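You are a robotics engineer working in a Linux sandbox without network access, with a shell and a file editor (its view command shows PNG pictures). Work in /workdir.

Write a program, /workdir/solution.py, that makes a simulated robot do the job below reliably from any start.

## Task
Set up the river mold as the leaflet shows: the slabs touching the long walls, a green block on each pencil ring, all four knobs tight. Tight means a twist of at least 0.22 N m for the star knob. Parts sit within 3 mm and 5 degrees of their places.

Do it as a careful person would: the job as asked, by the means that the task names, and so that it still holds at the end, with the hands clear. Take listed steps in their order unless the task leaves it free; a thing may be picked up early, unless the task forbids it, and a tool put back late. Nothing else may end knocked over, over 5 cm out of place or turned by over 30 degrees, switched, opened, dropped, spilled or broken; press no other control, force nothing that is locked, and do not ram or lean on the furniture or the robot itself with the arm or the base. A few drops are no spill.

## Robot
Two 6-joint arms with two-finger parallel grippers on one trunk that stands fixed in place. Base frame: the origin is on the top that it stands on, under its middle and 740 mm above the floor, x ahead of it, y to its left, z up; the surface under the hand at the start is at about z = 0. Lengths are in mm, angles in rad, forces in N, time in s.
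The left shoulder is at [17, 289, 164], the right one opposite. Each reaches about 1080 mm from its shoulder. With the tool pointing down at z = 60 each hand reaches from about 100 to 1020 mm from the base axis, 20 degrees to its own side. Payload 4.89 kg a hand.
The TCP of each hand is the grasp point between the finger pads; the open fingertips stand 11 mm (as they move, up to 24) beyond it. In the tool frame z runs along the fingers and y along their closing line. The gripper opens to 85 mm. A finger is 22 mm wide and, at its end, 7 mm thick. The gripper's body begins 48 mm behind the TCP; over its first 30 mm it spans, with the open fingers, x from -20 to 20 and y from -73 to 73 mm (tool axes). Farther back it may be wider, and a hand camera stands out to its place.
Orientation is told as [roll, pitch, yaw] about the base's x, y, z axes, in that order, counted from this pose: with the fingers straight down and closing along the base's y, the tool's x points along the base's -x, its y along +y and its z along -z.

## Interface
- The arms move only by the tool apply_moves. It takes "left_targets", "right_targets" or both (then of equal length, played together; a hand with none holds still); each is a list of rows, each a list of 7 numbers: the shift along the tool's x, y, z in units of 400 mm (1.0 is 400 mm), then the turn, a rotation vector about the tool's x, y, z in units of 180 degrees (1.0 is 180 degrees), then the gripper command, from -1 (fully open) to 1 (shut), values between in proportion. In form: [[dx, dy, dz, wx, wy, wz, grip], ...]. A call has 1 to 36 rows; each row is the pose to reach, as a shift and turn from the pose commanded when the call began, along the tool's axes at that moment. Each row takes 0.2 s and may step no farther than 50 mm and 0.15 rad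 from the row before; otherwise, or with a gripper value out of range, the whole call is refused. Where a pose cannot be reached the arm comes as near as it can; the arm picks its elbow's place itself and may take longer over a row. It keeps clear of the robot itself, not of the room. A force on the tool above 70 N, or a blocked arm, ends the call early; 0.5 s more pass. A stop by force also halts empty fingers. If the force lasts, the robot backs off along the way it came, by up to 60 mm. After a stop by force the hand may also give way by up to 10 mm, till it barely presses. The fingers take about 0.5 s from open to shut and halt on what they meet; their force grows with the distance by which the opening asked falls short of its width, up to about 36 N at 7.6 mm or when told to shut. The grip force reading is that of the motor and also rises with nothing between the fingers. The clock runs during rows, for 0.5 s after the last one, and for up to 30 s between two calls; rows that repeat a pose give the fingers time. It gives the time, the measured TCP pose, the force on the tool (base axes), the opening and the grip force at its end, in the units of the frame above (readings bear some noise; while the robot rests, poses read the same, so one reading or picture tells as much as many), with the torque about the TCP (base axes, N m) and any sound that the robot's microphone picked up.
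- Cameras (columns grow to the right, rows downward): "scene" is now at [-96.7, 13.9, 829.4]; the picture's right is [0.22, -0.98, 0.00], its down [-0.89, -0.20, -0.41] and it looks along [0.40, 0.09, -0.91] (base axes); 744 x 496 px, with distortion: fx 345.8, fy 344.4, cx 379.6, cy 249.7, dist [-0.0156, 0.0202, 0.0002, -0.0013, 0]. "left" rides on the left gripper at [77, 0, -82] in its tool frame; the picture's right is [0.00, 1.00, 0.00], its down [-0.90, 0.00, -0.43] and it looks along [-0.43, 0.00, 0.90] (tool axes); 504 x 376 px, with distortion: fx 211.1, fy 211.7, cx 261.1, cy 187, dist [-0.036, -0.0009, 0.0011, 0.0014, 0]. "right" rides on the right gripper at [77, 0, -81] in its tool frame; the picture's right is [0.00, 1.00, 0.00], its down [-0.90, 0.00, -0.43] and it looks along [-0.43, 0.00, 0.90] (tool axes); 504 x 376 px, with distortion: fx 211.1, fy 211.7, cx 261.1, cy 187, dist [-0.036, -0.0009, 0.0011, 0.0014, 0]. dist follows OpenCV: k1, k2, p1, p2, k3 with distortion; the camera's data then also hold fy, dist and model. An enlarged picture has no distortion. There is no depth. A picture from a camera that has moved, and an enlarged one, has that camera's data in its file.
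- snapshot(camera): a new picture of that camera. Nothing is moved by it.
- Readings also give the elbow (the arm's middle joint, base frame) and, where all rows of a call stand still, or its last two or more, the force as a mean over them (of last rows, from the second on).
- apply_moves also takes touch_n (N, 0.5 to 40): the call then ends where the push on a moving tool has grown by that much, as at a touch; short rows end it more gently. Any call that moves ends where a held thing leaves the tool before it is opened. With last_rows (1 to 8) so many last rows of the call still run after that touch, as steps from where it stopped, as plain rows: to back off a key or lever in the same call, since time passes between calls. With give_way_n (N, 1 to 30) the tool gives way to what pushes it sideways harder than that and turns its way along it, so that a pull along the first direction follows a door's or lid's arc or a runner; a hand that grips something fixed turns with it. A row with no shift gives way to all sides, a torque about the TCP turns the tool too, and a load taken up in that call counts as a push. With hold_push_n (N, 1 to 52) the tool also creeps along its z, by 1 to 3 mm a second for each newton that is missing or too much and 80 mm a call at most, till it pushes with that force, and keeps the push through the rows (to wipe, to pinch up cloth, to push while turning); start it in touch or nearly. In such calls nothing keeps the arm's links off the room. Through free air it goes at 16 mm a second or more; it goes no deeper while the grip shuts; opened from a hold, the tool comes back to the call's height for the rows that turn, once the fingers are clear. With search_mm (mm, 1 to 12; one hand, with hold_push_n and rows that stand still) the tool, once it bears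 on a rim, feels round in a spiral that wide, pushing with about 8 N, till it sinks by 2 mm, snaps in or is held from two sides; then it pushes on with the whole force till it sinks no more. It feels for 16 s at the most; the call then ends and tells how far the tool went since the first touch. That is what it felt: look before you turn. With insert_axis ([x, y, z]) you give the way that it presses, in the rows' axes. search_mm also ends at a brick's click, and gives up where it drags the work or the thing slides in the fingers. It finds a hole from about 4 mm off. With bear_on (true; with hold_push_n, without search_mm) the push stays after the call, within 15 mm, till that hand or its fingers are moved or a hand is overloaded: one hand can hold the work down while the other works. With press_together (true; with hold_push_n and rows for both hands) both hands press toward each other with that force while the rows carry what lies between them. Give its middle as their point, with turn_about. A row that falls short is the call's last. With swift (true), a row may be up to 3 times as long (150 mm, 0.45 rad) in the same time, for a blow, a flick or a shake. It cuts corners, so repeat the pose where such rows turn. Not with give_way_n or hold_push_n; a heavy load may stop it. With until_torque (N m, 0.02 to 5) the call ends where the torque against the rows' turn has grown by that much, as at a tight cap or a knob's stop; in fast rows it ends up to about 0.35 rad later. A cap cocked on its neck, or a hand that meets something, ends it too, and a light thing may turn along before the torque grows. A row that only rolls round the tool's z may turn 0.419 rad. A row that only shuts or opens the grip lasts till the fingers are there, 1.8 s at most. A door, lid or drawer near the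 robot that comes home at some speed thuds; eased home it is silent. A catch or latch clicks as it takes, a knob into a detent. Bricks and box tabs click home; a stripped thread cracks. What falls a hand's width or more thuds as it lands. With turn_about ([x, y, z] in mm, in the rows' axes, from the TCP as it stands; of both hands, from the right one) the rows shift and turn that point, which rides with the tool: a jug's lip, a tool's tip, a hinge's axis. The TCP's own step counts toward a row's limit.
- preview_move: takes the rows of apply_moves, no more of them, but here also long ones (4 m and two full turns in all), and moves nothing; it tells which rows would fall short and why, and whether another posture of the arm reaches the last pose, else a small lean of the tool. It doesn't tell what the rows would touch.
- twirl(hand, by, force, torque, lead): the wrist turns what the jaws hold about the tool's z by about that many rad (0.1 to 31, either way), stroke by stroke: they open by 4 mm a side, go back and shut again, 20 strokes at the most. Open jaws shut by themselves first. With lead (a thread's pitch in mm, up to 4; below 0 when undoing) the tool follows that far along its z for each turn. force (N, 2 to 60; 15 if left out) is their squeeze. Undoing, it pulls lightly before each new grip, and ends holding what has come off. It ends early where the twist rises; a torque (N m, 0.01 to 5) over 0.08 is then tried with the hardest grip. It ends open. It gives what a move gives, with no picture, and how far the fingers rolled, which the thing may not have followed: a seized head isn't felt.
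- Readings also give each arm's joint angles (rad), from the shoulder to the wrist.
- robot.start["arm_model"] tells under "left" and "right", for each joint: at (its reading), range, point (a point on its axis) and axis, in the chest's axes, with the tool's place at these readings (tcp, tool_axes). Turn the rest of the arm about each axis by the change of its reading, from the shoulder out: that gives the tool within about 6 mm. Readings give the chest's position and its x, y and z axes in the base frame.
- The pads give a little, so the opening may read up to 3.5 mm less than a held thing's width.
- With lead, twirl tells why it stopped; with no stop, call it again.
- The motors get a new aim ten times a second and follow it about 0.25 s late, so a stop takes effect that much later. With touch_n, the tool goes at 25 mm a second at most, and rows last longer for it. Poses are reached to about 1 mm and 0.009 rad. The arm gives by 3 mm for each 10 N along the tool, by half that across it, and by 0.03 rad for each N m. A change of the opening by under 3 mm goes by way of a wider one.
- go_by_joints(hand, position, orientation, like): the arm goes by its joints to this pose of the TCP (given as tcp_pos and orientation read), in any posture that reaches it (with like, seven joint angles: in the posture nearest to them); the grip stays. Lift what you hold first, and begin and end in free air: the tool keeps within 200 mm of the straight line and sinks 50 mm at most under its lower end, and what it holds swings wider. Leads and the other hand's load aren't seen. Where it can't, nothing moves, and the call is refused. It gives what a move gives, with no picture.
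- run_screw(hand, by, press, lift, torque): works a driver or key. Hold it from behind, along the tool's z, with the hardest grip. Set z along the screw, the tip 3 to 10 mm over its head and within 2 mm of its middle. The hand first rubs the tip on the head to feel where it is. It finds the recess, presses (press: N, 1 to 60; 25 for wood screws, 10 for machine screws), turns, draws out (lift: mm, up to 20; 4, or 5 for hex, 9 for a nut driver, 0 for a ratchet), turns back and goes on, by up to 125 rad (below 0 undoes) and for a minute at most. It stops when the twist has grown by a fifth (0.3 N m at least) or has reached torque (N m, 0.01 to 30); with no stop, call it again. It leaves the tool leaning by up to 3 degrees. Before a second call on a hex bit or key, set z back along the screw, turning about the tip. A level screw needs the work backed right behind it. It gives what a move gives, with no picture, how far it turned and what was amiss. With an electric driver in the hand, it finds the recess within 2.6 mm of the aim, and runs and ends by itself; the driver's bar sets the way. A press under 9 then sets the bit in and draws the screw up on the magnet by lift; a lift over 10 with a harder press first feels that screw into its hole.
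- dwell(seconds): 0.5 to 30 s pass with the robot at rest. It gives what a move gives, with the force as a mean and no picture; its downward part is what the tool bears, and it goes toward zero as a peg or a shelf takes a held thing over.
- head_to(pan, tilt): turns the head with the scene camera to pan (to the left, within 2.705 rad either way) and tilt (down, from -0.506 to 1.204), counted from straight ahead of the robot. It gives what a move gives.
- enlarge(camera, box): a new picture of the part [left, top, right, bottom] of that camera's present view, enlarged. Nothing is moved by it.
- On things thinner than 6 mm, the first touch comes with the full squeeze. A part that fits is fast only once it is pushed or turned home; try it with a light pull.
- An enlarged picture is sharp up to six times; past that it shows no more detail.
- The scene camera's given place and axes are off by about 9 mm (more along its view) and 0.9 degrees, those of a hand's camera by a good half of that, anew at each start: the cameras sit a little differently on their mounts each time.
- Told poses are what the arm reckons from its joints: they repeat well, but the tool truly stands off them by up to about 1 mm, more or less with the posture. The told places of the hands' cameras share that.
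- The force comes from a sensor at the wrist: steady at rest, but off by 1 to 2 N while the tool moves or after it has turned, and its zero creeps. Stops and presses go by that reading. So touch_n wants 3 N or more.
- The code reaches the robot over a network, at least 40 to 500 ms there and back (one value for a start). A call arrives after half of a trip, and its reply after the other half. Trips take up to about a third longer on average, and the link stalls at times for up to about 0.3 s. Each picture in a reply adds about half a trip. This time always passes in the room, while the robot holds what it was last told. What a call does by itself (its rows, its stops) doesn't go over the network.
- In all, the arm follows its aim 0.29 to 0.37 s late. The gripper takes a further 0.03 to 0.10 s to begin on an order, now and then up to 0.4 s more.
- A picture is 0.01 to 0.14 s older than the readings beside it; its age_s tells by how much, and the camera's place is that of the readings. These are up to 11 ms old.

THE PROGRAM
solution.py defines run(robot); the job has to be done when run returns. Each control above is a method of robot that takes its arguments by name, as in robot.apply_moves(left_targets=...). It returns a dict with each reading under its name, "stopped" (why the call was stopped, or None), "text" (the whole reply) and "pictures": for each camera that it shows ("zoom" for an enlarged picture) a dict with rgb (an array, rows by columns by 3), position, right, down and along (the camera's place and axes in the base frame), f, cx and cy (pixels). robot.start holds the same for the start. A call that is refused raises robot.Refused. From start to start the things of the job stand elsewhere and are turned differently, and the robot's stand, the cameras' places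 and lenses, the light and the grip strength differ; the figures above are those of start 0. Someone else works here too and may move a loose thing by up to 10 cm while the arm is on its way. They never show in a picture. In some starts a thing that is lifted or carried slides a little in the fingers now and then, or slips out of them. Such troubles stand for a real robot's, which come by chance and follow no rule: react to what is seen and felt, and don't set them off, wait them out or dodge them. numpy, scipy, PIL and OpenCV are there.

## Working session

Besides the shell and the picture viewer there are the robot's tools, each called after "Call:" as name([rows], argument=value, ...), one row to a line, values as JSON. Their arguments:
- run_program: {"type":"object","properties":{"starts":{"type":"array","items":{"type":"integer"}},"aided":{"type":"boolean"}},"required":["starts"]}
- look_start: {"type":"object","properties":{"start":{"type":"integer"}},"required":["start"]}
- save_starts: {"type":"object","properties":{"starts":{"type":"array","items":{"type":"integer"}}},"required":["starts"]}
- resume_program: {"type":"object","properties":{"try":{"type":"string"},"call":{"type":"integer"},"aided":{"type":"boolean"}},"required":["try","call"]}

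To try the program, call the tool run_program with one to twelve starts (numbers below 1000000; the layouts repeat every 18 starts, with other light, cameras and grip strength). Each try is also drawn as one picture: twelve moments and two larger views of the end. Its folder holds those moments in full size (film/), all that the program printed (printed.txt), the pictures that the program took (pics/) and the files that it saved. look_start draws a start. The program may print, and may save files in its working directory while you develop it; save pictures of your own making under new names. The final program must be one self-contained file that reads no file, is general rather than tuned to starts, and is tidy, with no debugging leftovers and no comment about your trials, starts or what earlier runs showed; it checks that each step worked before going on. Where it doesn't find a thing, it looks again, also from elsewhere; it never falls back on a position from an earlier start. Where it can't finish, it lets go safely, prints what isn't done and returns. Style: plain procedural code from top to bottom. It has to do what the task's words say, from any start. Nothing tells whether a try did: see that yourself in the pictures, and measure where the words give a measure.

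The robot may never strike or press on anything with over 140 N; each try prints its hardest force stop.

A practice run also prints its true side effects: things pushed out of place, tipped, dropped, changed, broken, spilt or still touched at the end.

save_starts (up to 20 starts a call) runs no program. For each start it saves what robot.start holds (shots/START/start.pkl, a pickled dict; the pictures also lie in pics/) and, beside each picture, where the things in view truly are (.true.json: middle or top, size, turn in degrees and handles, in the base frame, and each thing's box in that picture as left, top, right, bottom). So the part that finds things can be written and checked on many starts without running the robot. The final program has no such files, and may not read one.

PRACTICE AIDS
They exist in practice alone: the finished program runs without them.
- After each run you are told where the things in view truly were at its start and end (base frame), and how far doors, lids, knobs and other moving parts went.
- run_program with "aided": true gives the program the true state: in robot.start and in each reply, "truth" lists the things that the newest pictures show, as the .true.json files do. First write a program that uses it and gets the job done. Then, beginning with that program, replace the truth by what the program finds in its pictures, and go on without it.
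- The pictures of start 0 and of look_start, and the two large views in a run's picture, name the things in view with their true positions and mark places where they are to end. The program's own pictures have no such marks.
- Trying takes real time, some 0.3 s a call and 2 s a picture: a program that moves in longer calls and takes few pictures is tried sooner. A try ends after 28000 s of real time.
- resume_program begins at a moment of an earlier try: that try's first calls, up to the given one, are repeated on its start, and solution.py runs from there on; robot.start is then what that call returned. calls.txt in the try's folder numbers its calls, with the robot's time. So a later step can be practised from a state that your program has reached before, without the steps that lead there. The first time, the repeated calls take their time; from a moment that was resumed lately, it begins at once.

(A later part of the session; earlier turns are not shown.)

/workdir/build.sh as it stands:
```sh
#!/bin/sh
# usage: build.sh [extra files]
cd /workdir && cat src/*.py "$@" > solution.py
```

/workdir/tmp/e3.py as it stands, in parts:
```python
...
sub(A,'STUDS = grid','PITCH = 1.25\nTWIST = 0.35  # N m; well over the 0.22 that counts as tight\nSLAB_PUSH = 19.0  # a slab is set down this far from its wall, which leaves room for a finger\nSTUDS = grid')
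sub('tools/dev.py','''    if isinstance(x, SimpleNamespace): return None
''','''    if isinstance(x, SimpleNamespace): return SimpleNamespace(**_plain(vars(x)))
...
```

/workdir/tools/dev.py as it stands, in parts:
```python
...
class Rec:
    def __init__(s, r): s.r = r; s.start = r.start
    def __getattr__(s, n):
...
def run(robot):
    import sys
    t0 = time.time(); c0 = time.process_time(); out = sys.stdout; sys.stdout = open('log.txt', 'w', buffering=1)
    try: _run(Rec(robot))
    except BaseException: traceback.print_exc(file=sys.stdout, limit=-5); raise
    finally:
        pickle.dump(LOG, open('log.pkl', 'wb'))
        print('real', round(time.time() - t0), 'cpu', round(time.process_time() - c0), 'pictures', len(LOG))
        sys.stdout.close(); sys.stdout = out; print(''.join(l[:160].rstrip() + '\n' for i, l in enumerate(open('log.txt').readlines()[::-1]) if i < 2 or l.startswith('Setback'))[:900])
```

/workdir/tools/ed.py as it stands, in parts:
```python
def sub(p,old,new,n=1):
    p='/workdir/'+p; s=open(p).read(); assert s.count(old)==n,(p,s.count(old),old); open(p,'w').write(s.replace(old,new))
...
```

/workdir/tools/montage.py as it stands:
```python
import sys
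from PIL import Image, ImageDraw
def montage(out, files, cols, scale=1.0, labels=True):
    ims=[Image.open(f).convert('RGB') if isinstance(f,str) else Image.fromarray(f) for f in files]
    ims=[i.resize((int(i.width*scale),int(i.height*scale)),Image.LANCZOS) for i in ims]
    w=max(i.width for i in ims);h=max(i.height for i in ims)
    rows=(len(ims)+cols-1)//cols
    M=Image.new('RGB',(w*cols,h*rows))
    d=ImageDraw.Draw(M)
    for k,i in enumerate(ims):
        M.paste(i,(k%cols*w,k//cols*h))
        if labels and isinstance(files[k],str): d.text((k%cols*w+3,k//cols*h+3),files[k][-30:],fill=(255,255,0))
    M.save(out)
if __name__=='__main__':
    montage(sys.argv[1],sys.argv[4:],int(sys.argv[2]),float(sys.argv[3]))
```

```bash
cd /workdir && cat src/d_scan.py src/e_begin.py src/h_run.py
```

```text
# ---------------------------------------------------------------- keeping track of the loose parts

class Part:
    def __init__(self, kind, place):
        self.kind, self.frame = kind, place
        self.seen_in, self.sharpness = 0, 0.0  # the last picture that showed it; pixels per mm behind its frame
        self.doubted = False  # whether the last picture that should have shown it didn't
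        self.suspect = False  # whether it may have fallen over
        self.tries = 0  # how often a hand has gone for it
        self.grooves = 0.0  # how surely a long wall's grooves are on the side that its frame says


def upright(part):
    return part.frame[2, 2] > 0.9999


def loose(kind):
    return [part for part in job.loose if part.kind is kind]


def carried():
    return [Part(grip.part.kind, frame(job.aim[hand]) @ inv(grip.frame)) for hand, grip in job.grip.items() if grip]


def missing(kind):
    return COUNTS[kind.name] - sum(part.kind is kind for part in job.loose + job.placed + carried())


def open_bench(shot):
    """The picture without the mold, the leaflet, what the hands hold and all beyond the bench."""
    sheet = transform(job.leaflet @ shift(pitch=SHEET_PITCH), at_height(along_outline(SHEET, 400)[0], 0))
    corners = job.bench.mean(0) + along_outline(rectangle(*np.ptp(job.bench, axis=0)), 400)[0]
    hidden = silhouette(shot, sheet, 3) | ~silhouette(shot, np.vstack([at_height(corners, z) for z in (0, 45)]))
    for stud in STUDS:
        hidden |= silhouette(shot, transform(job.plate, grid([-4, 4], [-4, 4], [PLATE_TOP, STUD_TOP]) + (*stud, 0)))
    return without(shot, hidden | shadow_of(shot, [Part(KIT["plate"], job.plate)] + job.placed + carried()))


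def groove_contrast(shot, place):
    """How much darker a long wall's top is where its grooves should be than across from them."""
    spots = grid([x + step for x in (-GROOVE_X, GROOVE_X) for step in (-3, 0, 3)], [6.5, 7.5], [44])
    grooves, across = (project(shot, transform(place, spots * (1, side, 1))) for side in (-1, 1))
    darker = np.log((sample(shot.rgb[..., 0], across) + 20) / (sample(shot.rgb[..., 0], grooves) + 20))
    return (darker * (sample(shot.seen, grooves) & sample(shot.seen, across))).mean()


def note(shot, part, place):
    """Takes over the place at which a picture shows a part, unless a much closer picture gave it."""
    sharpness = shot.f / apart(place, shot.told)
    part.seen_in, part.doubted = shot.number, False
    if sharpness < 0.7 * part.sharpness and apart(place, part.frame) < 5:
        return
    part.frame, part.sharpness = place, sharpness
    if part.kind.name == "long wall" and upright(part) and sharpness > 0.6:
        part.grooves += sharpness ** 2 * groove_contrast(shot, place)
        if part.grooves < 0:
            part.frame, part.grooves = place @ shift(yaw=np.pi), -part.grooves


def follow(shot, part):
    """Refines a known part's place; forgets the part where the picture shows bare bench instead."""
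    shot = without(shot, shadow_of(shot, [other for other in job.loose if other is not part and not other.doubted]))
    in_view = judge(shot, part.kind, part.frame).in_view
    if in_view < 0.3:
        return
    place, share = fit_thing([shot], part.kind, part.frame)
    verdict = judge(shot, part.kind, place)
    if share + verdict.score > 1.15 and verdict.score > 0.35:
        note(shot, part, place)
        return
    part.doubted = True
    covered = shadow_of(shot, [part], 1) & shot.seen
    if in_view > 0.6 and colours(shot)["bench"][covered].sum() > 0.8 * covered.sum():
        job.loose.remove(part)


def discover(shot, kind, fallen):
    """The places of the parts of this kind, upright or fallen, that the picture shows and that aren't known."""
    shot = without(shot, shadow_of(shot, [part for part in job.loose if not part.doubted]))
    likely = ndimage.binary_fill_holes(colours(shot)[kind.colour] * shot.seen > 0.5)
    patches, _ = ndimage.label(ndimage.binary_opening(likely))
    lies, spread, in_view, ends = (kind.lies, ASKEW, 0.55, 1) if fallen else (kind.lies[:1], LEVEL, 0.75, 2)
    for label in np.flatnonzero(np.bincount(patches.ravel())[1:] > 1.2 * kind.length) + 1:
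        for _ in range(4):
            place, score = max([best_place(shot, (patches == label) & shot.seen, kind, lie) for lie in lies],
                               key=lambda found: found[1])
            if score < 0.4:
                break
            place, share = fit_thing([shot], kind, place, spread, (8, 5, 3, 1.5))
            verdict = judge(shot, kind, place)
            if share + verdict.score < 1.35 or verdict.score < 0.5 or verdict.in_view < in_view or verdict.ends < ends:
                break
            yield place
            shot = without(shot, shadow_of(shot, [Part(kind, place)]))


def scan(shot):
    """Brings the list of loose parts up to date with a picture."""
    shot = open_bench(shot)
    for part in list(job.loose):
        follow(shot, part)
    for fallen, kind in product([False] + [True] * (job.upset and shot.camera in HANDS), map(KIT.get, COUNTS)):
        if not missing(kind) and (fallen or not any(part.doubted for part in loose(kind))):
            continue
        for place in discover(shot, kind, fallen):
            unseen = [part for part in loose(kind) if part.seen_in != shot.number and not fallen]
            moved = [part for part in unseen if part.doubted and apart(part.frame, place) < 120]
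            if moved or unseen and not missing(kind):
                job.loose.remove(min(moved or unseen, key=lambda part: apart(part.frame, place)))
            if missing(kind):
                job.loose.append(Part(kind, place))
                job.loose[-1].suspect = job.upset
                note(shot, job.loose[-1], place)


def survey(camera):
    shot = look(camera)
    scan(shot)
    return shot


def nearer_hand(spot):
    return "left" if spot[1] > job.plate[1, 3] + 120 else "right"


def viewpoint(hand, spot, distance, yaw):
    """A pose from which the hand's camera sees the spot, as steeply and as near to yaw as may be,
    and how unhandy it is."""
    turn, slant, more = grid(np.arange(-6, 6) * np.pi / 6, [-0.3, 0, 0.35, 0.7, 1.0], [0, -40, 60]).T
    hands = shift(*spot, pitch=slant, yaw=yaw + turn) @ shift(77 - 0.35 * (distance + more), 0, distance + more - 82)
    poses = pose_of(hands)
    sight = np.linspace(np.tile(spot, (len(poses), 1)), (hands @ MOUNT)[:, :3, 3], 12, axis=1)
    in_the_way = MAST + arm_links(hand, poses)[0][:5] + arm_links(OTHER[hand], PARK[OTHER[hand]][None])[0]
    good = (clearance(hand, poses, 85, obstacles()) > 10) & (gap_to_capsules(sight, 0, in_the_way) > 25)
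    costs = np.where(good & (poses[:, 2] > 75), 3 * abs(slant) + abs(turn) + abs(more) / 50, np.inf)
    return poses[np.argmin(costs)], costs.min()


def view(spot, distance, yaw, hands=HANDS, take=survey):
    """A close picture of a spot, or None where no hand's camera gets there."""
    options = {hand: viewpoint(hand, spot, distance, yaw) for hand in hands}
    hand = min(hands, key=lambda hand: options[hand][1] + 4 * (hand != nearer_hand(spot)))
    if options[hand][1] == np.inf:
        return None
    park(OTHER[hand])
    travel(hand, options[hand][0], 85)
    return take(hand)


def examine(part):
    """Finds from three sides how a part lies that may have fallen over; forgets it if it isn't there."""
    kind, middle = part.kind, (part.frame @ part.kind.middle)[:3, 3]
    yaw = wrap(np.arctan2(part.frame[1, 0], part.frame[0, 0]), np.pi)
    shots = [view(middle, 160 + kind.length / 3, yaw + turn, take=look) for turn in (-1.57, 0, 1.57)]
    job.loose.remove(part)
    others = [other for other in job.loose if not other.doubted]
    shots, fits = [without(open_bench(shot), shadow_of(shot, others)) for shot in shots if shot], []
    for shot, lie in product(shots, kind.lies):
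        guess, score = best_place(shot, shadow_of(shot, [part], 5), kind, lie)
        for spread, bonus in ((LEVEL, 0.12), (ASKEW, 0)) * bool(score > 0.25):
            place, share = fit_thing(shots, kind, guess, spread, (12, 8, 5, 3, 1.5))
            afloat = max(0, transform(place, kind.body)[:, 2].min() - 2)
            score = np.mean([judge(other, kind, place).score for other in shots])
            fits.append((share + score + bonus - 0.03 * afloat, place))
    quality, part.frame = max(fits, key=lambda fit: fit[0], default=(0, None))
    if quality > 1.2:
        part.suspect, part.doubted, part.grooves = False, False, 0.0
        job.loose.append(part)


def search(kinds):
    """Looks closely wherever the bench hasn't been seen bare, until all parts of these kinds are known."""
    axes = [np.arange(low + 25, high - 25, 5) for low, high in job.bench.T]
    cells = at_height(grid(*axes), 0)
    feet = [(base * (1, 1, 0), base, 100) for base in job.base.values()] + [((0, 0, 0), (-60, 0, 0), 65)]
    for yaw in (0, 1.5, -1.5):
        doubt = 0.4 * (gap_to_leaflet(cells[:, None], 10) > 0) * (gap_to_capsules(cells[:, None], 0, feet) > 0)
        shots = [survey(hand) for hand in HANDS]
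        for _ in range(10):
            for shot in filter(None, shots + [survey("scene")]):
                pixels, shot = project(shot, cells), without(open_bench(shot), shadow_of(shot, job.loose, 3))
                seen = sample(shot.seen, pixels) & (doubt > 0)
                doubt[seen] = sample(colours(shot)["bench"], pixels[seen]) < 0.5
            if not any(map(missing, kinds)):
                return
            blind = (doubt * (gap_to_things(cells[:, None], obstacles()) > 12)).reshape(len(axes[0]), -1)
            shares = (cv2.GaussianBlur(blind, (0, 0), 4) + 3 * cv2.GaussianBlur(blind, (0, 0), 14)).ravel()
            if shares.max() < 0.1:
                break
            spot = cells[np.argmax(shares)]
            doubt[norm(cells - spot, axis=1) < 60] = 0
            shots = [view(spot, 280, yaw)]


def begin(robot):
    start = robot.start
    vars(job).clear()
    vars(job).update(
        robot=robot, reply=start, lens=start["pictures"], pictures=0, loose=[], placed=[], blue={}, plate_for={},
        fix={camera: np.zeros(6) for camera in HANDS + ("scene",)}, grip=dict.fromkeys(HANDS), rings=[], upset=False,
        bias={hand: np.zeros(3) for hand in HANDS}, gap=dict.fromkeys(HANDS, 85.0),
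        base={hand: np.add(start["arm_model"][hand]["point"][0], start["chest position"]) for hand in HANDS})
    job.chance = np.random.default_rng(0)
    job.aim = {hand: measured(hand) for hand in HANDS}
    job.bench = np.array([job.base["right"][:2], job.base["left"][:2] + (400, 0)])  # until it is seen


def get_bearings():
    for hand in HANDS:
        straight(hand, raised(job.aim[hand], max(0, 320 - job.aim[hand][2])))
        straight(hand, raised(PARK[hand], 20), rest=2)
    shot = look("scene")
    find_bench(shot)
    find_plate(shot)
    find_leaflet(shot)
    for hand in ("right", "left"):
        calibrate(hand)
    calibrate_scene(shot)
    find_bench(shot)
    find_leaflet(shot)


# ---------------------------------------------------------------- the job

def steps():
    """What goes where on the plate, in the leaflet's order."""
    for yaw in (np.pi, 0):
        yield "long wall", shift(yaw=yaw) @ shift(0, 85, PLATE_TOP)
    for x in (GROOVE_X, -GROOVE_X):
        yield "short wall", shift(x, 0, PLATE_TOP, yaw=np.pi / 2)
    for yaw in (np.pi, 0):
        yield "slab", shift(yaw=yaw) @ shift(0, 43.5 - SLAB_PUSH, PLATE_TOP)
    for ring in job.rings[::-1]:
        yield "block", ring
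    for x in (70, -70):
        yield "bar", shift(x, 0, WALL_TOP, yaw=np.pi / 2)
    for x, y in STUDS[::-1]:
        yield "knob", shift(x, y, THREAD_START)


def get_clear(hand):
    """Lifts the hand straight out of the mold, or backs it off the bench."""
    pose = job.aim[hand]
    over_mold = (abs(transform(inv(job.plate), [pose[:3]])[0, :2]) < (165, 110)).all()
    rise = (170 if over_mold else 100) - pose[2]
    goals = [raised(pose, rise)] if over_mold else [raised(pose, 12), backed_off(pose, rise)]
    if rise > 12 and not straight(hand, *goals, step=5, rest=2, touch_n=30):
        straight(hand, goals[-1], step=5, rest=2, touch_n=30)
    if job.grip[hand] and not holds(hand):
        job.grip[hand] = None


def free_hands():
    """After a setback: takes the hands clear and puts down what they hold."""
    for hand in HANDS:
        get_clear(hand)
    for hand in HANDS:
        if job.grip[hand]:
            put_down(job.grip[hand])


def set_up(kind, target):
    """Gets one part to its place, beginning anew after each setback."""
    job.setbacks, job.misses, count = 0, 0, len(job.placed)
    for _ in range(12):
        try:
            if job.setbacks:
                free_hands()
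            grip = fetch(kind, target)
            if grip.final:
                return install(grip, target)
            if grip.frame[2, 2] < 0.3 and not grip.part.kind.round:
                hand_over(grip)
            put_down(grip)
        except (Trouble, job.robot.Refused) as trouble:
            print(f"Setback: {trouble}")
            job.setbacks, job.upset = job.setbacks + 1, True
            if len(job.placed) > count:
                break
    raise Trouble(f"a {kind.name} can't be put in its place")


def stand_clear():
    """Lets go of what the hands hold, on the bench or on what is right below, and parks them."""
    for action in [free_hands] + [lambda hand=hand: leave(hand) for hand in HANDS]:
        try:
            action()
        except (Trouble, job.robot.Refused) as trouble:
            print(f"Setback: {trouble}")


def leave(hand):
    if job.grip[hand]:
        straight(hand, raised(job.aim[hand], 20 - job.aim[hand][2]), step=5, touch_n=8)
        let_go(job.grip[hand], frame(job.aim[hand]) @ inv(job.grip[hand].frame), job.loose)
        get_clear(hand)
    park(hand)


def run(robot):
    begin(robot)
    to_do = [name for name, count in COUNTS.items() for _ in range(count)]
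    try:
        get_bearings()
        search([KIT[name] for name in COUNTS])
        for name, target in steps():
            set_up(KIT[name], target)
            to_do.remove(name)
    except (Trouble, robot.Refused) as trouble:
        print(f"Stopped: {trouble}")
    stand_clear()
    print("Not in place: " + ", ".join(to_do) if to_do else "The mold is set up.")
```

```bash
cd /workdir && cat src/f_pick.py src/g_place.py
```

```text
# ---------------------------------------------------------------- picking up

PAD = 11.0  # from a finger's tip and sides to the middle of what it holds
CLOSE_UP_ERROR = 0.5  # how much too far ahead a hand's camera places what is right under the fingers


def grips(kind, lie, awkward):
    """The ways to hold a part that lies like this, in sets of one width and opening: the hand's frames
    in the part's frame and how unhandy each is. The awkward ones are narrow, shallow or far off its middle."""
    turns, pitches, offsets, bite = [0], np.arange(-3, 8 if kind.round else 6) * 0.15, [0], kind.bite
    if lie[2, 2] < 0.5 and kind.round:  # steeply, so that the wrist can turn it over
        pitches, offsets, bite = [-0.62, 0.95], [lie[0, 2] * (19 - kind.height / 2)], 26
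    elif lie[2, 2] < 0.5:  # off its middle, so that the other hand can take it over
        offsets = np.array([-32, 32] + [-55, 55] * awkward) - kind.waist
    elif kind.round:
        turns = np.arange(0, 6.2, LOBE) if kind.period else np.arange(0, 3.1, 0.26)
    else:
        offsets = [0] + [-20, 20] * (not kind.waist) + [-79, -45, 45] * awkward
    turn, flip, pitch = grid(turns, [0, np.pi], pitches).T
    rim = along_outline(kind.outline, 600)[0]
    skin = transform(lie, np.vstack([at_height(rim, z) for z in np.linspace(0, kind.height, 3)]))
    for offset, play, less in grid(offsets, [10, 6][:1 + awkward], [0, 5][:1 + awkward]):
        x = kind.waist + offset
        if abs(x) + 5 > kind.length / 2:
            continue
        across = skin[abs(skin[:, 0] - x) < PAD, 1]
        z = less + np.maximum(skin[:, 2].max() - bite + PAD, PAD * (np.cos(pitch) + abs(np.sin(pitch))) + 3)
        frames = (inv(lie) @ shift(yaw=turn) @ shift(x, (across.min() + across.max()) / 2, z, 0, pitch, flip)
                  @ shift(z=finger_reach(np.ptp(across)) - PAD))
        costs = 6 * np.arccos(np.clip(frames[:, 2, 2], -1, 1)) + abs(pitch) + 2 * (pitch < 0)
        yield frames, costs + abs(offset) / 10 + less + 10 - play, np.ptp(across), np.ptp(across) + play


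def backed_off(poses, height):
    """Poses lifted a little and then drawn back along the fingers until they are that much higher."""
    up = frame(poses)[..., :3, 2]
    return raised(poses, 12) + np.concatenate([up * (height - 12) / up[..., 2:], 0 * up], -1)


def placing_pose(grip, place, maps):
    """The handiest pose that puts a gripped part at this place and lets go of it, or None."""
    kind = grip.part.kind
    step = 0.13 if kind.round else 2 * np.pi if kind.name == "long wall" else kind.period
    poses = pose_of(place @ shift(yaw=np.arange(0, 6.2, step)) @ grip.frame)
    room = np.min([clearance(grip.hand, raised(poses, up), grip.width + 6, maps) for up in (0, 50, 100)], axis=0)
    best = np.argmax(np.minimum(room, 6) - abs(poses[:, 5]) - 100 * (room < 1))
    return poses[best] if room[best] >= 1 else None


def possible_grips(parts, hands, awkward):
    """The grips for which there is room at these parts, the handiest first."""
    options = []
    for part in parts:
        kind, maps, near = part.kind, obstacles(part), nearer_hand(part.frame[:3, 3])
        ways = [way for lie in kind.lies if (part.frame @ inv(lie))[2, 2] > 0.65 for way in grips(kind, lie, awkward)]
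        for (frames, costs, width, gap), hand in product(ways, hands):
            poses = pose_of(part.frame @ frames)
            room = clearance(hand, poses, gap, maps)
            for up in (12, 40):
                k = np.flatnonzero(room > 2)
                if len(k):
                    room[k] = np.minimum(room[k], clearance(hand, backed_off(poses[k], kind.bite + up), gap, maps))
            twist = abs(wrap(poses[:, 5] - (job.aim[hand][5] if len(hands) == 1 else 0)))
            total = costs + 4 * (hand != near) + 0.5 * twist - 0.4 * np.minimum(room, 9)
            total += part.tries * job.chance.uniform(0, 1.5, len(total))  # so that no failure repeats for ever
            options += [SimpleNamespace(part=part, hand=hand, frame=frames[k], width=width, gap=gap, cost=total[k],
                                        final=False) for k in np.flatnonzero(room > 2)]
    return sorted(options, key=lambda grip: grip.cost)


def choose_grip(parts, target, hands=HANDS):
    """The handiest grip on one of the parts, or None. It is final if it can also put the part at its target."""
    fallback = []
    for awkward in (False, True):
        options = possible_grips(parts, hands, awkward)
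        for grip in [grip for grip in options if upright(grip.part) and abs(grip.frame[0, 3]) < 42][:30]:
            if target is not None:
                place = job.plate_for[grip.hand] @ target
                grip.final = placing_pose(grip, place, obstacles(grip.part)) is not None
            if grip.final:
                return grip
        fallback += options[:1]
    return fallback[0] if fallback else None


def holds(hand):
    return opening(hand) > job.grip[hand].width - 5


def check_hold(grip, shot, slack=1):
    """Makes sure by sight that the load hasn't slid in the fingers."""
    kind = grip.part.kind
    edges = list(kind.edges)
    if kind.colour == "white":  # what is behind it may be as white
        edges[0] = SimpleNamespace(**{**vars(edges[0]), "look": "changes"})
    pads, held = inv(camera_frame(shot)) @ frame(job.aim[grip.hand]) @ shift(z=-12), shift(z=12) @ inv(grip.frame)
    (x, _, z, _, pitch, _), share = fit_edges([shot], edges, lambda slide, _: pads @ frame(slide) @ held,
                                              (3, 0.5, 4, 0.005, 0.07, 0.005), (8, 6, 4, 3, 2, 1.5))
    ahead = x + 0.9 * z * kind.round  # a small part is seen at a slant
    if share < 0.25 or max(abs(ahead) / 1.7, abs(z) / 6, abs(pitch) / 0.07) > slack:
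        raise Trouble(f"the {kind.name} has slid in the fingers")


def expect(part, shot):
    if shot and part.seen_in != shot.number:
        if part in job.loose:
            job.loose.remove(part)
        raise Trouble(f"the {part.kind.name} isn't where it was")


def pick_up(grip):
    """Lines the fingers up over the part by sight, grips it and lifts it off the bench."""
    part, hand, name, height = grip.part, grip.hand, grip.part.kind.name, grip.part.kind.bite + 12
    part.tries += 1
    park(OTHER[hand])
    travel(hand, backed_off(pose_of(part.frame @ grip.frame), height), grip.gap)
    for _ in range(3):
        expect(part, survey(hand))
        pose = pose_of(part.frame @ grip.frame)
        above = backed_off(pose, height)
        if norm((above - job.aim[hand])[:3]) < 1.5:
            break
        travel(hand, above)
    straight(hand, raised(pose, 12), pose, step=5, rest=2, touch_n=8)
    if job.aim[hand][2] > pose[2] + 3:
        raise Trouble(f"the fingers met something on their way to the {name}")
    set_gap(hand, 0)
    width = opening(hand)
    if abs(width - grip.width) > 3:
        set_gap(hand, max(grip.gap, width + 6))
        raise Trouble(f"the fingers shut to {width} mm, which isn't the {name}'s width")
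    look(hand)
    miss = pose_of(inv(frame(pose)) @ frame(job.aim[hand])) * (1, 0, 1, 0, 1, 0)  # the fingers undo the rest
    grip.frame, job.grip[hand] = grip.frame @ frame(miss) @ shift(x=CLOSE_UP_ERROR), grip
    job.loose.remove(part)
    if not straight(hand, raised(pose, 12), above, step=12) or not holds(hand):
        raise Trouble(f"the {name} didn't come up with the hand")


def read_grooves(wall, hand):
    """Makes sure of the side that a long wall's grooves are on."""
    for x in (-100, 100):
        if wall.grooves < 0.2:
            expect(wall, view(transform(wall.frame, [(x, 0, 44)])[0], 150, job.aim[hand][5], [hand]))
    if wall.grooves < 0.2:
        raise Trouble("the long wall's grooves can't be made out")


def fetch(kind, target):
    """Picks up a part of this kind or, where the fingers have no room, what lies nearest to one."""
    if missing(kind):
        search([kind])
    for part in [part for part in loose(kind) if part.suspect]:
        examine(part)
    if not loose(kind):
        raise Trouble(f"no {kind.name} is to be found")
    grip = choose_grip(loose(kind), target)
    if not grip:
        wanted = KDTree(np.vstack([transform(part.frame, kind.body) for part in loose(kind)]))
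        near = [part for part in job.loose if wanted.query(transform(part.frame, part.kind.body))[0].min() < 25]
        target, grip = None, choose_grip(near, None)
    if grip:
        part, hand = grip.part, grip.hand
        part.sharpness, yaw = 0.0, pose_of(part.frame @ grip.frame)[5]
        expect(part, view((part.frame @ part.kind.middle)[:3, 3], 190 + part.kind.length / 5, yaw, [hand]))
        if part.kind.name == "long wall" and upright(part):
            read_grooves(part, hand)
        grip = choose_grip([part], target, [hand])
    if not grip:
        raise Trouble(f"no room to grip a {kind.name}")
    pick_up(grip)
    return grip


# ---------------------------------------------------------------- putting down for a better grip

def lower(hand, pose, force, beyond=8):
    """Goes down towards the pose until something bears the hand; tells how far above the pose that is."""
    straight(hand, raised(pose, -beyond), step=5, touch_n=force)
    if job.grip[hand] and not holds(hand):
        raise Trouble(f"the {job.grip[hand].part.kind.name} slipped out of the fingers")
    return job.aim[hand][2] - pose[2]


def let_go(grip, place, parts):
    set_gap(grip.hand, grip.width + 6)
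    job.grip[grip.hand], grip.part.frame = None, place
    parts.append(grip.part)


def bare_place(grip):
    """A free and handy place on the bench for the load, as nearly upright as the grip allows."""
    kind, hand, maps = grip.part.kind, grip.hand, obstacles()
    x, y, yaw = grid(*[np.arange(low + 60, high - 60, 18) for low, high in job.bench.T], np.arange(0, 6.2, 0.39)).T
    handy = job.plate[:2, 3] + (40, 290 if hand == "left" else -290) + job.chance.uniform(-60, 60, 2)
    for lie in kind.lies[(kind.lies @ grip.frame)[:, 2, 2] > 0.45]:
        places = shift(x, y, yaw=yaw) @ lie
        poses, points = pose_of(places @ grip.frame), transform(places, kind.body[::2]) * (1, 1, 0)
        inside = np.minimum(points[..., :2] - job.bench[0], job.bench[1] - points[..., :2]).min((1, 2))
        room = np.min([gap_to_things(points, maps), gap_to_leaflet(points, 20), inside - 20], axis=0)
        twist = abs(abs(poses[:, 5]) - 1.6 * (lie[2, 2] < 0.5))  # a lying part may be needed from its other end
        costs = norm(poses[:, :2] - handy, axis=1) / 15 + 3 * twist - np.minimum(room, 35)
        order = np.argsort(costs + 1000 * (room < 8))[:np.count_nonzero(room >= 8)]
        ways = poses, raised(poses, 45), backed_off(poses, 60)
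        for good in np.array_split(order, 100):
            for way in ways:
                good = good[clearance(hand, way[good], grip.gap, maps) > 4] if len(good) else good
            if len(good):
                return places[good[0]]
    raise Trouble(f"no free place for the {kind.name}")


def put_down(grip):
    part, hand = grip.part, grip.hand
    park(OTHER[hand])
    survey("scene")
    place = bare_place(grip)
    pose = pose_of(place @ grip.frame)
    travel(hand, raised(pose, 25 + part.kind.length / 10))
    look(hand)
    if lower(hand, pose, 6 if part.kind.round else 12, 3) > 14:
        raise Trouble(f"something is in the way of the {part.kind.name}")
    let_go(grip, place, job.loose)
    part.suspect = not upright(part)
    straight(hand, raised(job.aim[hand], 12), backed_off(pose, 60), step=15, rest=2)


def meeting(grip, held):
    """The poses of the giving and of the taking hand at which a part can pass from one grip to the other."""
    giver, taker, maps = grip.hand, OTHER[grip.hand], obstacles()
    x, y, z, roll, yaw = grid([-60, 40], np.arange(-350, 351, 100), [110, 170], np.arange(1, 8, 2) * np.pi / 4,
                              np.arange(12) * np.pi / 6).T
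    places = shift(job.plate[0, 3] + x, job.plate[1, 3] + y, z, roll, 0, yaw) @ inv(grip.part.kind.middle)
    gives, takes = places @ grip.frame, places @ held
    spread = (gives - takes)[:, 1, 2] * (1 if giver == "left" else -1)
    good = (gives[:, 2, 2] > 0.45) & (takes[:, 2, 2] > 0.45) & (spread > 0.9)
    gives, takes = pose_of(gives[good]), pose_of(takes[good])
    for k in np.argsort(norm(gives[:, :3] - job.aim[giver][:3], axis=1) + gives[:, 2] - 300 * spread[good]):
        give, take = gives[k], takes[k]
        gaps = [gaps_round(giver, give[None], 85, maps, grip, PARK[taker]), clearance(taker, take, 85, maps),
                gaps_round(taker, drawn_back(take)[None], 85, maps, None, give),
                gaps_round(giver, drawn_back(give)[None], 85, maps, None, take)]
        if min(gap.min() for gap in gaps) > 15:
            return give, take
    raise Trouble(f"no room to pass the {grip.part.kind.name} to the other hand")


def drawn_back(pose, by=140):
    return pose_of(frame(pose) @ shift(z=by))


def hand_over(grip):
    """Passes a long part that had fallen over to the other hand, which holds it a quarter turn more upright."""
    kind, giver, taker = grip.part.kind, grip.hand, OTHER[grip.hand]
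    fingers = KDTree(transform(grip.frame, gripper_points(grip.width + 16)))
    ways = [(cost, held, width) for frames, costs, width, _ in grips(kind, kind.lies[int(grip.frame[2, 2] < -0.5)], True)
            for held, cost in zip(frames, costs)
            if fingers.query(transform(held, gripper_points(width + 25)))[0].min() > 12]
    if not ways:
        raise Trouble(f"no room for the other hand on the {kind.name}")
    _, held, width = min(ways, key=lambda way: way[0] - way[1][0, 0] * grip.frame[0, 0])
    give, take = meeting(grip, held)
    travel(giver, give)
    check_hold(grip, look(giver), 3)
    travel(taker, drawn_back(take), min(width + 25, 85))
    look(taker)
    if straight(taker, drawn_back(take, 50)) and straight(taker, take, step=5, touch_n=10):
        set_gap(taker, 0)
    if abs(opening(taker) - width) > 4:
        set_gap(taker, min(width + 25, 85))
        straight(taker, drawn_back(take), step=20)
        raise Trouble(f"the other hand didn't get hold of the {kind.name}")
    set_gap(giver, grip.width + 16)
    job.grip = {giver: None, taker: grip}
    grip.hand, grip.frame, grip.width, grip.gap = taker, held, width, width + 10
    straight(giver, drawn_back(give), step=20, rest=2)




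# ---------------------------------------------------------------- putting parts in their places

def line_up(hand, pose):
    """Takes the hand to a pose just below it, as exactly as the arm can."""
    for _ in range(3):
        straight(hand, pose, step=5, rest=2, touch_n=8)
        shot = look(hand)
        if norm(difference(pose, job.aim[hand])[[0, 1, 5]] * (1, 1, 80)) < 0.6:
            break
    return shot


def plate_error(shot):
    """How far from where this arm reckons it the picture shows the plate."""
    plate = job.plate_for[shot.camera]
    seen, share = fit_thing([without(shot, shadow_of(shot, job.placed + carried()))], KIT["plate"], plate,
                            (2, 2, 0.5, 0.001, 0.001, 0.002), (4, 2, 1.5))
    return (seen - plate)[:2, 3] * (share > 0.5)


def feel_in(hand, force):
    """Presses the load onto the rim that it bears on and feels round for the way in."""
    down = -(frame(job.aim[hand]) @ TOOL)[2, :3]
    play(hand, [job.aim[hand]] * 8, hold_push_n=force, search_mm=5, insert_axis=down.tolist())
    job.aim[hand] = measured(hand)


def insert(grip, place):
    """Lowers the load into its place. Tells how far above it the hand came to bear."""
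    hand, kind = grip.hand, grip.part.kind
    pose, force = placing_pose(grip, place, obstacles()), 6 if kind.round else 14
    if pose is None:
        raise Trouble(f"no room to put the {kind.name} in")
    travel(hand, raised(pose, kind.depth + 28))
    shot = look(hand)
    if kind.name == "short wall":
        pose[:2] += plate_error(shot)
    pose[:2] += (0, 1.4, -1.4)[job.misses % 3] * place[:2, 0]
    check_hold(grip, line_up(hand, raised(pose, kind.depth + 14)), 1 + job.setbacks // 3)
    height = lower(hand, pose, force)
    if height > max(3, kind.depth - 14):
        feel_in(hand, force)
        if job.aim[hand][2] - pose[2] < height - 1.5:
            height = lower(hand, np.r_[job.aim[hand][:2], pose[2:]], force)
    if not -7 < height < (3 if kind.round else 10):
        job.misses += 1
        raise Trouble(f"the {kind.name} doesn't go in")
    return height


def feel_top(hand, part):
    """Presses on a part's middle with the shut fingers. Tells how much higher than expected its top is."""
    top = transform(part.frame, [(0, 0, part.kind.height + finger_reach(0))])[0]
    pose = np.r_[top, 0, 0, job.aim[hand][5]]
    travel(hand, raised(pose, 18), 0)
    height = lower(hand, pose, 10)
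    straight(hand, raised(pose, 50), rest=2)
    return height


def take_back(grip, reason):
    """Grips a part again that doesn't sit right, so that it is taken out and put in anew."""
    pose = pose_of(grip.part.frame @ grip.frame)
    travel(grip.hand, raised(pose, 35), grip.width + 8)
    lower(grip.hand, pose, 8, 0)
    set_gap(grip.hand, 0)
    job.placed.remove(grip.part)
    job.grip[grip.hand] = grip
    raise Trouble(reason)


def push_slab(hand, slab, place):
    """Pushes a slab to its wall with the shut fingers in the river. Tells whether it touches the wall."""
    x, y, turn = grid([0, 6], np.arange(-40, -27), np.arange(-1, 3) * np.pi / 2 + 0.22).T
    poses = pose_of(slab.frame @ shift(x, y, 12 + finger_reach(0), yaw=turn))
    room = clearance(hand, poses, 0, obstacles())
    best = np.argmax(np.minimum(room, 4) - 0.3 * abs(wrap(poses[:, 5] - job.aim[hand][5])))
    if room[best] < 1:
        return False
    start, ahead = poses[best], np.r_[place[:3, 1], 0, 0, 0]
    travel(hand, raised(start, 25), 0)
    look(hand)
    straight(hand, raised(start, 14), start, step=5, touch_n=8)
    met = job.aim[hand][2] < start[2] + 4 and not straight(hand, start + 32 * ahead, step=3, touch_n=14)
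    straight(hand, job.aim[hand] - 5 * met * ahead, raised(job.aim[hand] - 5 * met * ahead, 40), step=10)
    travel(hand, pose_of(frame(raised(job.aim[hand], 80)) @ shift(x=-20)), 85)
    shot = look(hand)
    walls = [transform(wall.frame, at_height(wall.kind.outline, 44)) for wall in job.placed[:4]]
    shot = without(shot, np.any([silhouette(shot, top, 1) for top in walls], axis=0))
    slab.frame, share = max([fit_thing([shot], slab.kind, place @ shift(y=-short)) for short in (0, 6, 12, 18)],
                            key=lambda fit: fit[1])
    _, y, _, _, _, yaw = pose_of(inv(place) @ slab.frame)
    return met and share > 0.4 and y > -1.2 and abs(yaw) < 0.015


def tighten(grip, place):
    """Screws a knob down from the top of its stud. If it doesn't get tight there, it is taken off again."""
    hand, knob = grip.hand, grip.part
    pose = np.r_[place[:2, 3], THREAD_START + 4 + finger_reach(grip.width), 0, 0, job.aim[hand][5]]
    travel(hand, raised(pose, 35), grip.width + 10)
    line_up(hand, raised(pose, 22))
    lower(hand, pose, 8, 0)
    for _ in range(7):
        job.reply = job.robot.twirl(hand=hand, by=31, force=15, torque=TWIST, lead=PITCH)
        job.aim[hand], job.gap[hand] = measured(hand), opening(hand)
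        tight = "torque asked" in job.reply["text"]
        if tight:
            break
        if job.aim[hand][2] < pose[2] - 5:
            straight(hand, raised(job.aim[hand], 3), rest=2)
    straight(hand, raised(job.aim[hand], 50), rest=2)
    knob.frame = shift(z=BAR_TOP - knob.frame[2, 3]) @ knob.frame
    if feel_top(hand, knob) < 3 and tight:
        return
    travel(hand, raised(pose, 35), grip.width + 10)
    lower(hand, raised(pose, -4), 8, 0)
    for _ in range(4):
        job.reply = job.robot.twirl(hand=hand, by=-31, force=30, lead=-PITCH)
        job.aim[hand], job.gap[hand] = measured(hand), opening(hand)
        if opening(hand) < grip.width + 3:
            job.placed.remove(knob)
            grip.frame, job.grip[hand], job.gap[hand] = shift(z=4 + finger_reach(grip.width)), grip, 0
            break
    raise Trouble("a knob doesn't get tight")


def install(grip, target):
    """Puts the load in its place on the plate and checks that it sits as it should."""
    hand, part, name = grip.hand, grip.part, grip.part.kind.name
    place = job.plate_for[hand] @ target
    height = insert(grip, place)
    turn = pose_of(inv(place) @ frame(job.aim[hand]) @ inv(grip.frame))[5]
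    let_go(grip, place @ shift(yaw=turn), job.placed)
    straight(hand, raised(job.aim[hand], 10), raised(job.aim[hand], 70), step=15, rest=2)
    if height > 2 and not part.kind.round and feel_top(hand, part) > 2.5:
        take_back(grip, f"the {name} isn't right down")
    if name == "slab":
        if not any(push_slab(hand, part, place @ shift(y=SLAB_PUSH)) for _ in range(3)):
            raise Trouble("the slab doesn't touch its wall")
        job.rings += [inv(job.plate_for[hand]) @ part.frame @ shift(*ring, part.kind.height) for ring in RINGS]
    if name == "block":
        part.frame, share = fit_thing([look(hand)], part.kind, part.frame, reaches=(8, 5, 3, 1.5))
        if share < 0.4 or apart(part.frame, place) > 2.2:
            take_back(grip, "the block isn't on its ring")
    if name == "knob":
        tighten(grip, place)
```

```bash
cd /workdir && cat tools/lab.py tools/ed.py pr py; ls runs | tail -30; ls runs/015_start31
```

```text
"""Offline helpers: load a run's log and restore the job state of any picture."""
import os; os.environ['OPENBLAS_NUM_THREADS']='1'
import sys,pickle,time,glob,copy; sys.path.insert(0,'/workdir'); sys.path.insert(0,'/workdir/tools')
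import solution as S
from solution import *
from montage import montage
np.set_printoptions(legacy='1.25')
def load(run):
    g=glob.glob(f'/workdir/runs/{run}/log.pkl') or glob.glob(f'/workdir/runs/{run}*/log.pkl')
    return pickle.load(open(g[0],'rb'))
def _back(x):
    if getattr(x,'part',None) is True:
        p=Part(KIT[x.kind],x.frame); vars(p).update({k:v for k,v in vars(x).items() if k not in('kind','part')}); return p
    if isinstance(x,SimpleNamespace) and hasattr(x,'kind'):
        p=Part(KIT[x.kind.name],x.frame); p.held=getattr(x,'held',None); return p
    if isinstance(x,SimpleNamespace): return SimpleNamespace(**_back(vars(x)))
    if isinstance(x,list): return [_back(v) for v in x]
    if isinstance(x,dict): return {k:_back(v) for k,v in x.items()}
    return copy.deepcopy(x)
def restore(e):
    vars(job).clear(); vars(job).update(upset=False,chance=np.random.default_rng(0),setbacks=0,misses=0); vars(job).update(_back(e['job']))
    if hasattr(job,'load'): job.grip={h:p and SimpleNamespace(part=p,hand=h,frame=inv(p.held),width=opening(h),gap=opening(h)+10) for h,p in job.load.items()}
    s=copy.copy(e['shot']); s.rgb=np.float32(s.rgb); s.mixes={}; s.colours={}; s.number=getattr(s,"number",e["call"]); return s
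def show(shot,mask=True):
    im=np.uint8(np.clip(shot.rgb,0,255)).copy()
    if mask: im[~shot.seen]=im[~shot.seen]//4*3+np.uint8([40,0,0])
    return im
def draw(im,shot,kind,place,col=(0,255,0),scale=1):
    for f in kind.edges:
        for p in edge_in_picture(shot,f,inv(camera_frame(shot))@place)[1]:
            if abs(p).max()<3000: cv2.circle(im,tuple(np.int32(np.round((p+.5)*scale-.5))),0,col)
    return im
NAMES={'walnut slab':'slab','long wall':'long wall','short wall':'short wall','clamp bar':'bar','hold-down block':'block','star knob':'knob'}
def from_truth(t):
    k=KIT[NAMES[t['name']]]
    return Part(k,shift(t['centre'][0],t['centre'][1],t['foot_top_z'][0],yaw=np.radians(t['yaw']+(90 if k.name in('short wall','bar') else 0))))
def truths(e): return [from_truth(t) for t in e['truth'] if t['name'] in NAMES]
def err(p,T):
    c=[t for t in T if t.kind is p.kind]
    if not c: return np.full(3,999.)
    t=min(c,key=lambda t:norm(t.frame[:3,3]-p.frame[:3,3])); d=pose_of(inv(t.frame)@p.frame)
    return np.r_[d[:2],np.degrees(wrap(d[5]+(np.pi/2 if p.kind.name=='knob' else 0),p.kind.period)) if p.kind.period else 0]
def pics(specs,cols=3,scale=.8,mask=True,out='/workdir/tmp/m1.png'):
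    """specs: {run: [picture numbers]}; draws the known parts"""
    ims=[]
    for r,ks in specs.items():
        L=load(r)
        for k in ks:
            s=restore(L[k]); im=show(open_bench(s) if mask==2 else s,mask)
            if mask:
                for p in job.loose+job.placed: draw(im,s,p.kind,p.frame,(255,0,255) if p.doubted else (0,255,0))
            cv2.putText(im,f'{r[4:]} #{k}',(5,20),0,.6,(255,255,0),2); ims.append(im)
    montage(out,ims,cols,scale)
def why(hand,poses,gap,maps,load=None,stance=PARK):
    poses, other = np.atleast_2d(poses), stance[OTHER[hand]]
    links, allowed = arm_links(hand, poses)
    oth=[(a, b, radius + 15) for a, b, radius in arm_links(OTHER[hand], other[None])[0]]+[(*transform(frame(other), [(0, 0, 40), (-20, 0, 80)]), 100)]
    c,r = spheres(links[1:], 7); body=gripper_points(gap)
    if load is not None:
        rim = along_outline(load.kind.outline, 90)[0]
        body = np.vstack([body] + [transform(load.held, at_height(rim, z)) for z in (-SAG, load.kind.height)])
    P=transform(frame(poses),body)
    D=dict(allowed=allowed*200-100,armmast=gap_to_capsules(c,r,MAST)-8,armother=gap_to_capsules(c,r,oth)-8,armroom=gap_to_room(c,r),self=gap_to_capsules(c[:,28:],r[28:],links[:3])-26,armleaf=gap_to_leaflet(c,r)-10,low=(c[:,28:,2]-r[28:]).min(1)-40,
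      things=gap_to_things(P,maps),leaf=gap_to_leaflet(P,0)-4,room=gap_to_room(P,0),gmast=gap_to_capsules(P,0,MAST)-5,gother=gap_to_capsules(P,0,oth)-5,gown=gap_to_capsules(P,0,links[:5])-21)
    A=np.array(list(D.values())); return [(list(D)[k],round(float(v),1)) for k,v in zip(A.argmin(0),A.min(0))]
def pp(T):
    p = pose_of(T) if np.ndim(T) == 2 else np.array(T); return np.r_[p[:3], np.degrees(p[3:])]
np.set_printoptions(suppress=True, precision=2, linewidth=200)
def sub(p,old,new,n=1):
    p='/workdir/'+p; s=open(p).read(); assert s.count(old)==n,(p,s.count(old),old); open(p,'w').write(s.replace(old,new))
def put(p,name,new):
    """replace top-level def by name"""
    import re
    p='/workdir/'+p; s=open(p).read(); a=s.index('def '+name+'('); m=re.search(r'\n\n+(?=\S)|\n*\Z',s[a:]); open(p,'w').write(s[:a]+new.strip('\n')+s[a+m.start():])
#!/bin/sh
# ./pr RUN [pattern] : events of a run's log
for d in /workdir/runs/$1*; do echo "== $d"; grep -E "${2:-^[A-Za-z]|^   \[}" $d/log.txt | grep -v '^left_\|^right_\|^chest\|^head\|^clock' | sed 's/  */ /g; s/; the commanded pose is now the measured one//; s/stopped in row \([0-9]*\) ([a-z]* hand):/r\1/' | cut -c1-${3:-300}; done
#!/bin/sh
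cd /workdir && PYTHONPATH=$PYTHONPATH:/workdir/tools exec python "$@"
003_start0
004_start0
005_start0
006_start7
007_start1
007_start2
008_start0
010_start1
010_start15
010_start2
010_start4
011_start1
011_start2
012_start0
012_start1
012_start15
012_start7
013_start12
013_start15
013_start16
013_start3
013_start8
013_start9
014_start9
015_start19
015_start20
015_start23
015_start25
015_start28
015_start31
calls.txt
film
film.png
log.pkl
log.txt
pics
printed.txt
solution.py
```

```bash
cd /workdir && ./py - <<'E'
from ed import *
sub('tools/dev.py',"s.r = r; s.start = r.start","s.r = r; s.start = r.start; s.Refused = r.Refused")
sub('tools/dev.py',"traceback.print_exc(file=sys.stdout, limit=-5); raise","traceback.print_exc(file=sys.stdout, limit=-5)")
E
./build.sh tools/dev.py && python -c "import solution"; ./pr 015_start31 . 220 | tail -32
```

```text
 .49 t=100.7 l set_up>install [343.3 453.4 53.4 34.1 0. 1.6] F [-0.8, 0.2, 0.3] T [-0.26, -0.07, -0.08] w 20.0 
 .50 t=102.7 l install>set_gap [343.4 453.8 54. 34.1 0. 1.6] F [-0.4, 0.8, 3.9] T [-0.2, -0.06, -0.05] w 85.1 
INSTALL ? NameError("name 'part' is not defined")
Traceback (most recent call last):
 File "solution.py", line 1447, in set_up
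 return install(grip, target)
 File "solution.py", line 1572, in g
 try: return f(*a, **k)
 ~^^^^^^^^^
 File "solution.py", line 1509, in install
 raise Trouble('tipped on purpose')
<run_path>.Trouble: tipped on purpose
During handling of the above exception, another exception occurred:
Traceback (most recent call last):
 File "solution.py", line 1483, in run
 set_up(KIT[name], target)
 ~~~~~~^^^^^^^^^^^^^^^^^^^
 File "solution.py", line 1451, in set_up
 except (Trouble, job.robot.Refused) as trouble:
TypeError: catching classes that do not inherit from BaseException is not allowed
During handling of the above exception, another exception occurred:
Traceback (most recent call last):
 File "solution.py", line 1601, in run
 try: _run(Rec(robot))
 ~~~~^^^^^^^^^^^^
 File "solution.py", line 1485, in run
 except (Trouble, robot.Refused) as trouble:
TypeError: catching classes that do not inherit from BaseException is not allowed
real 156 cpu 9 pictures 23
```

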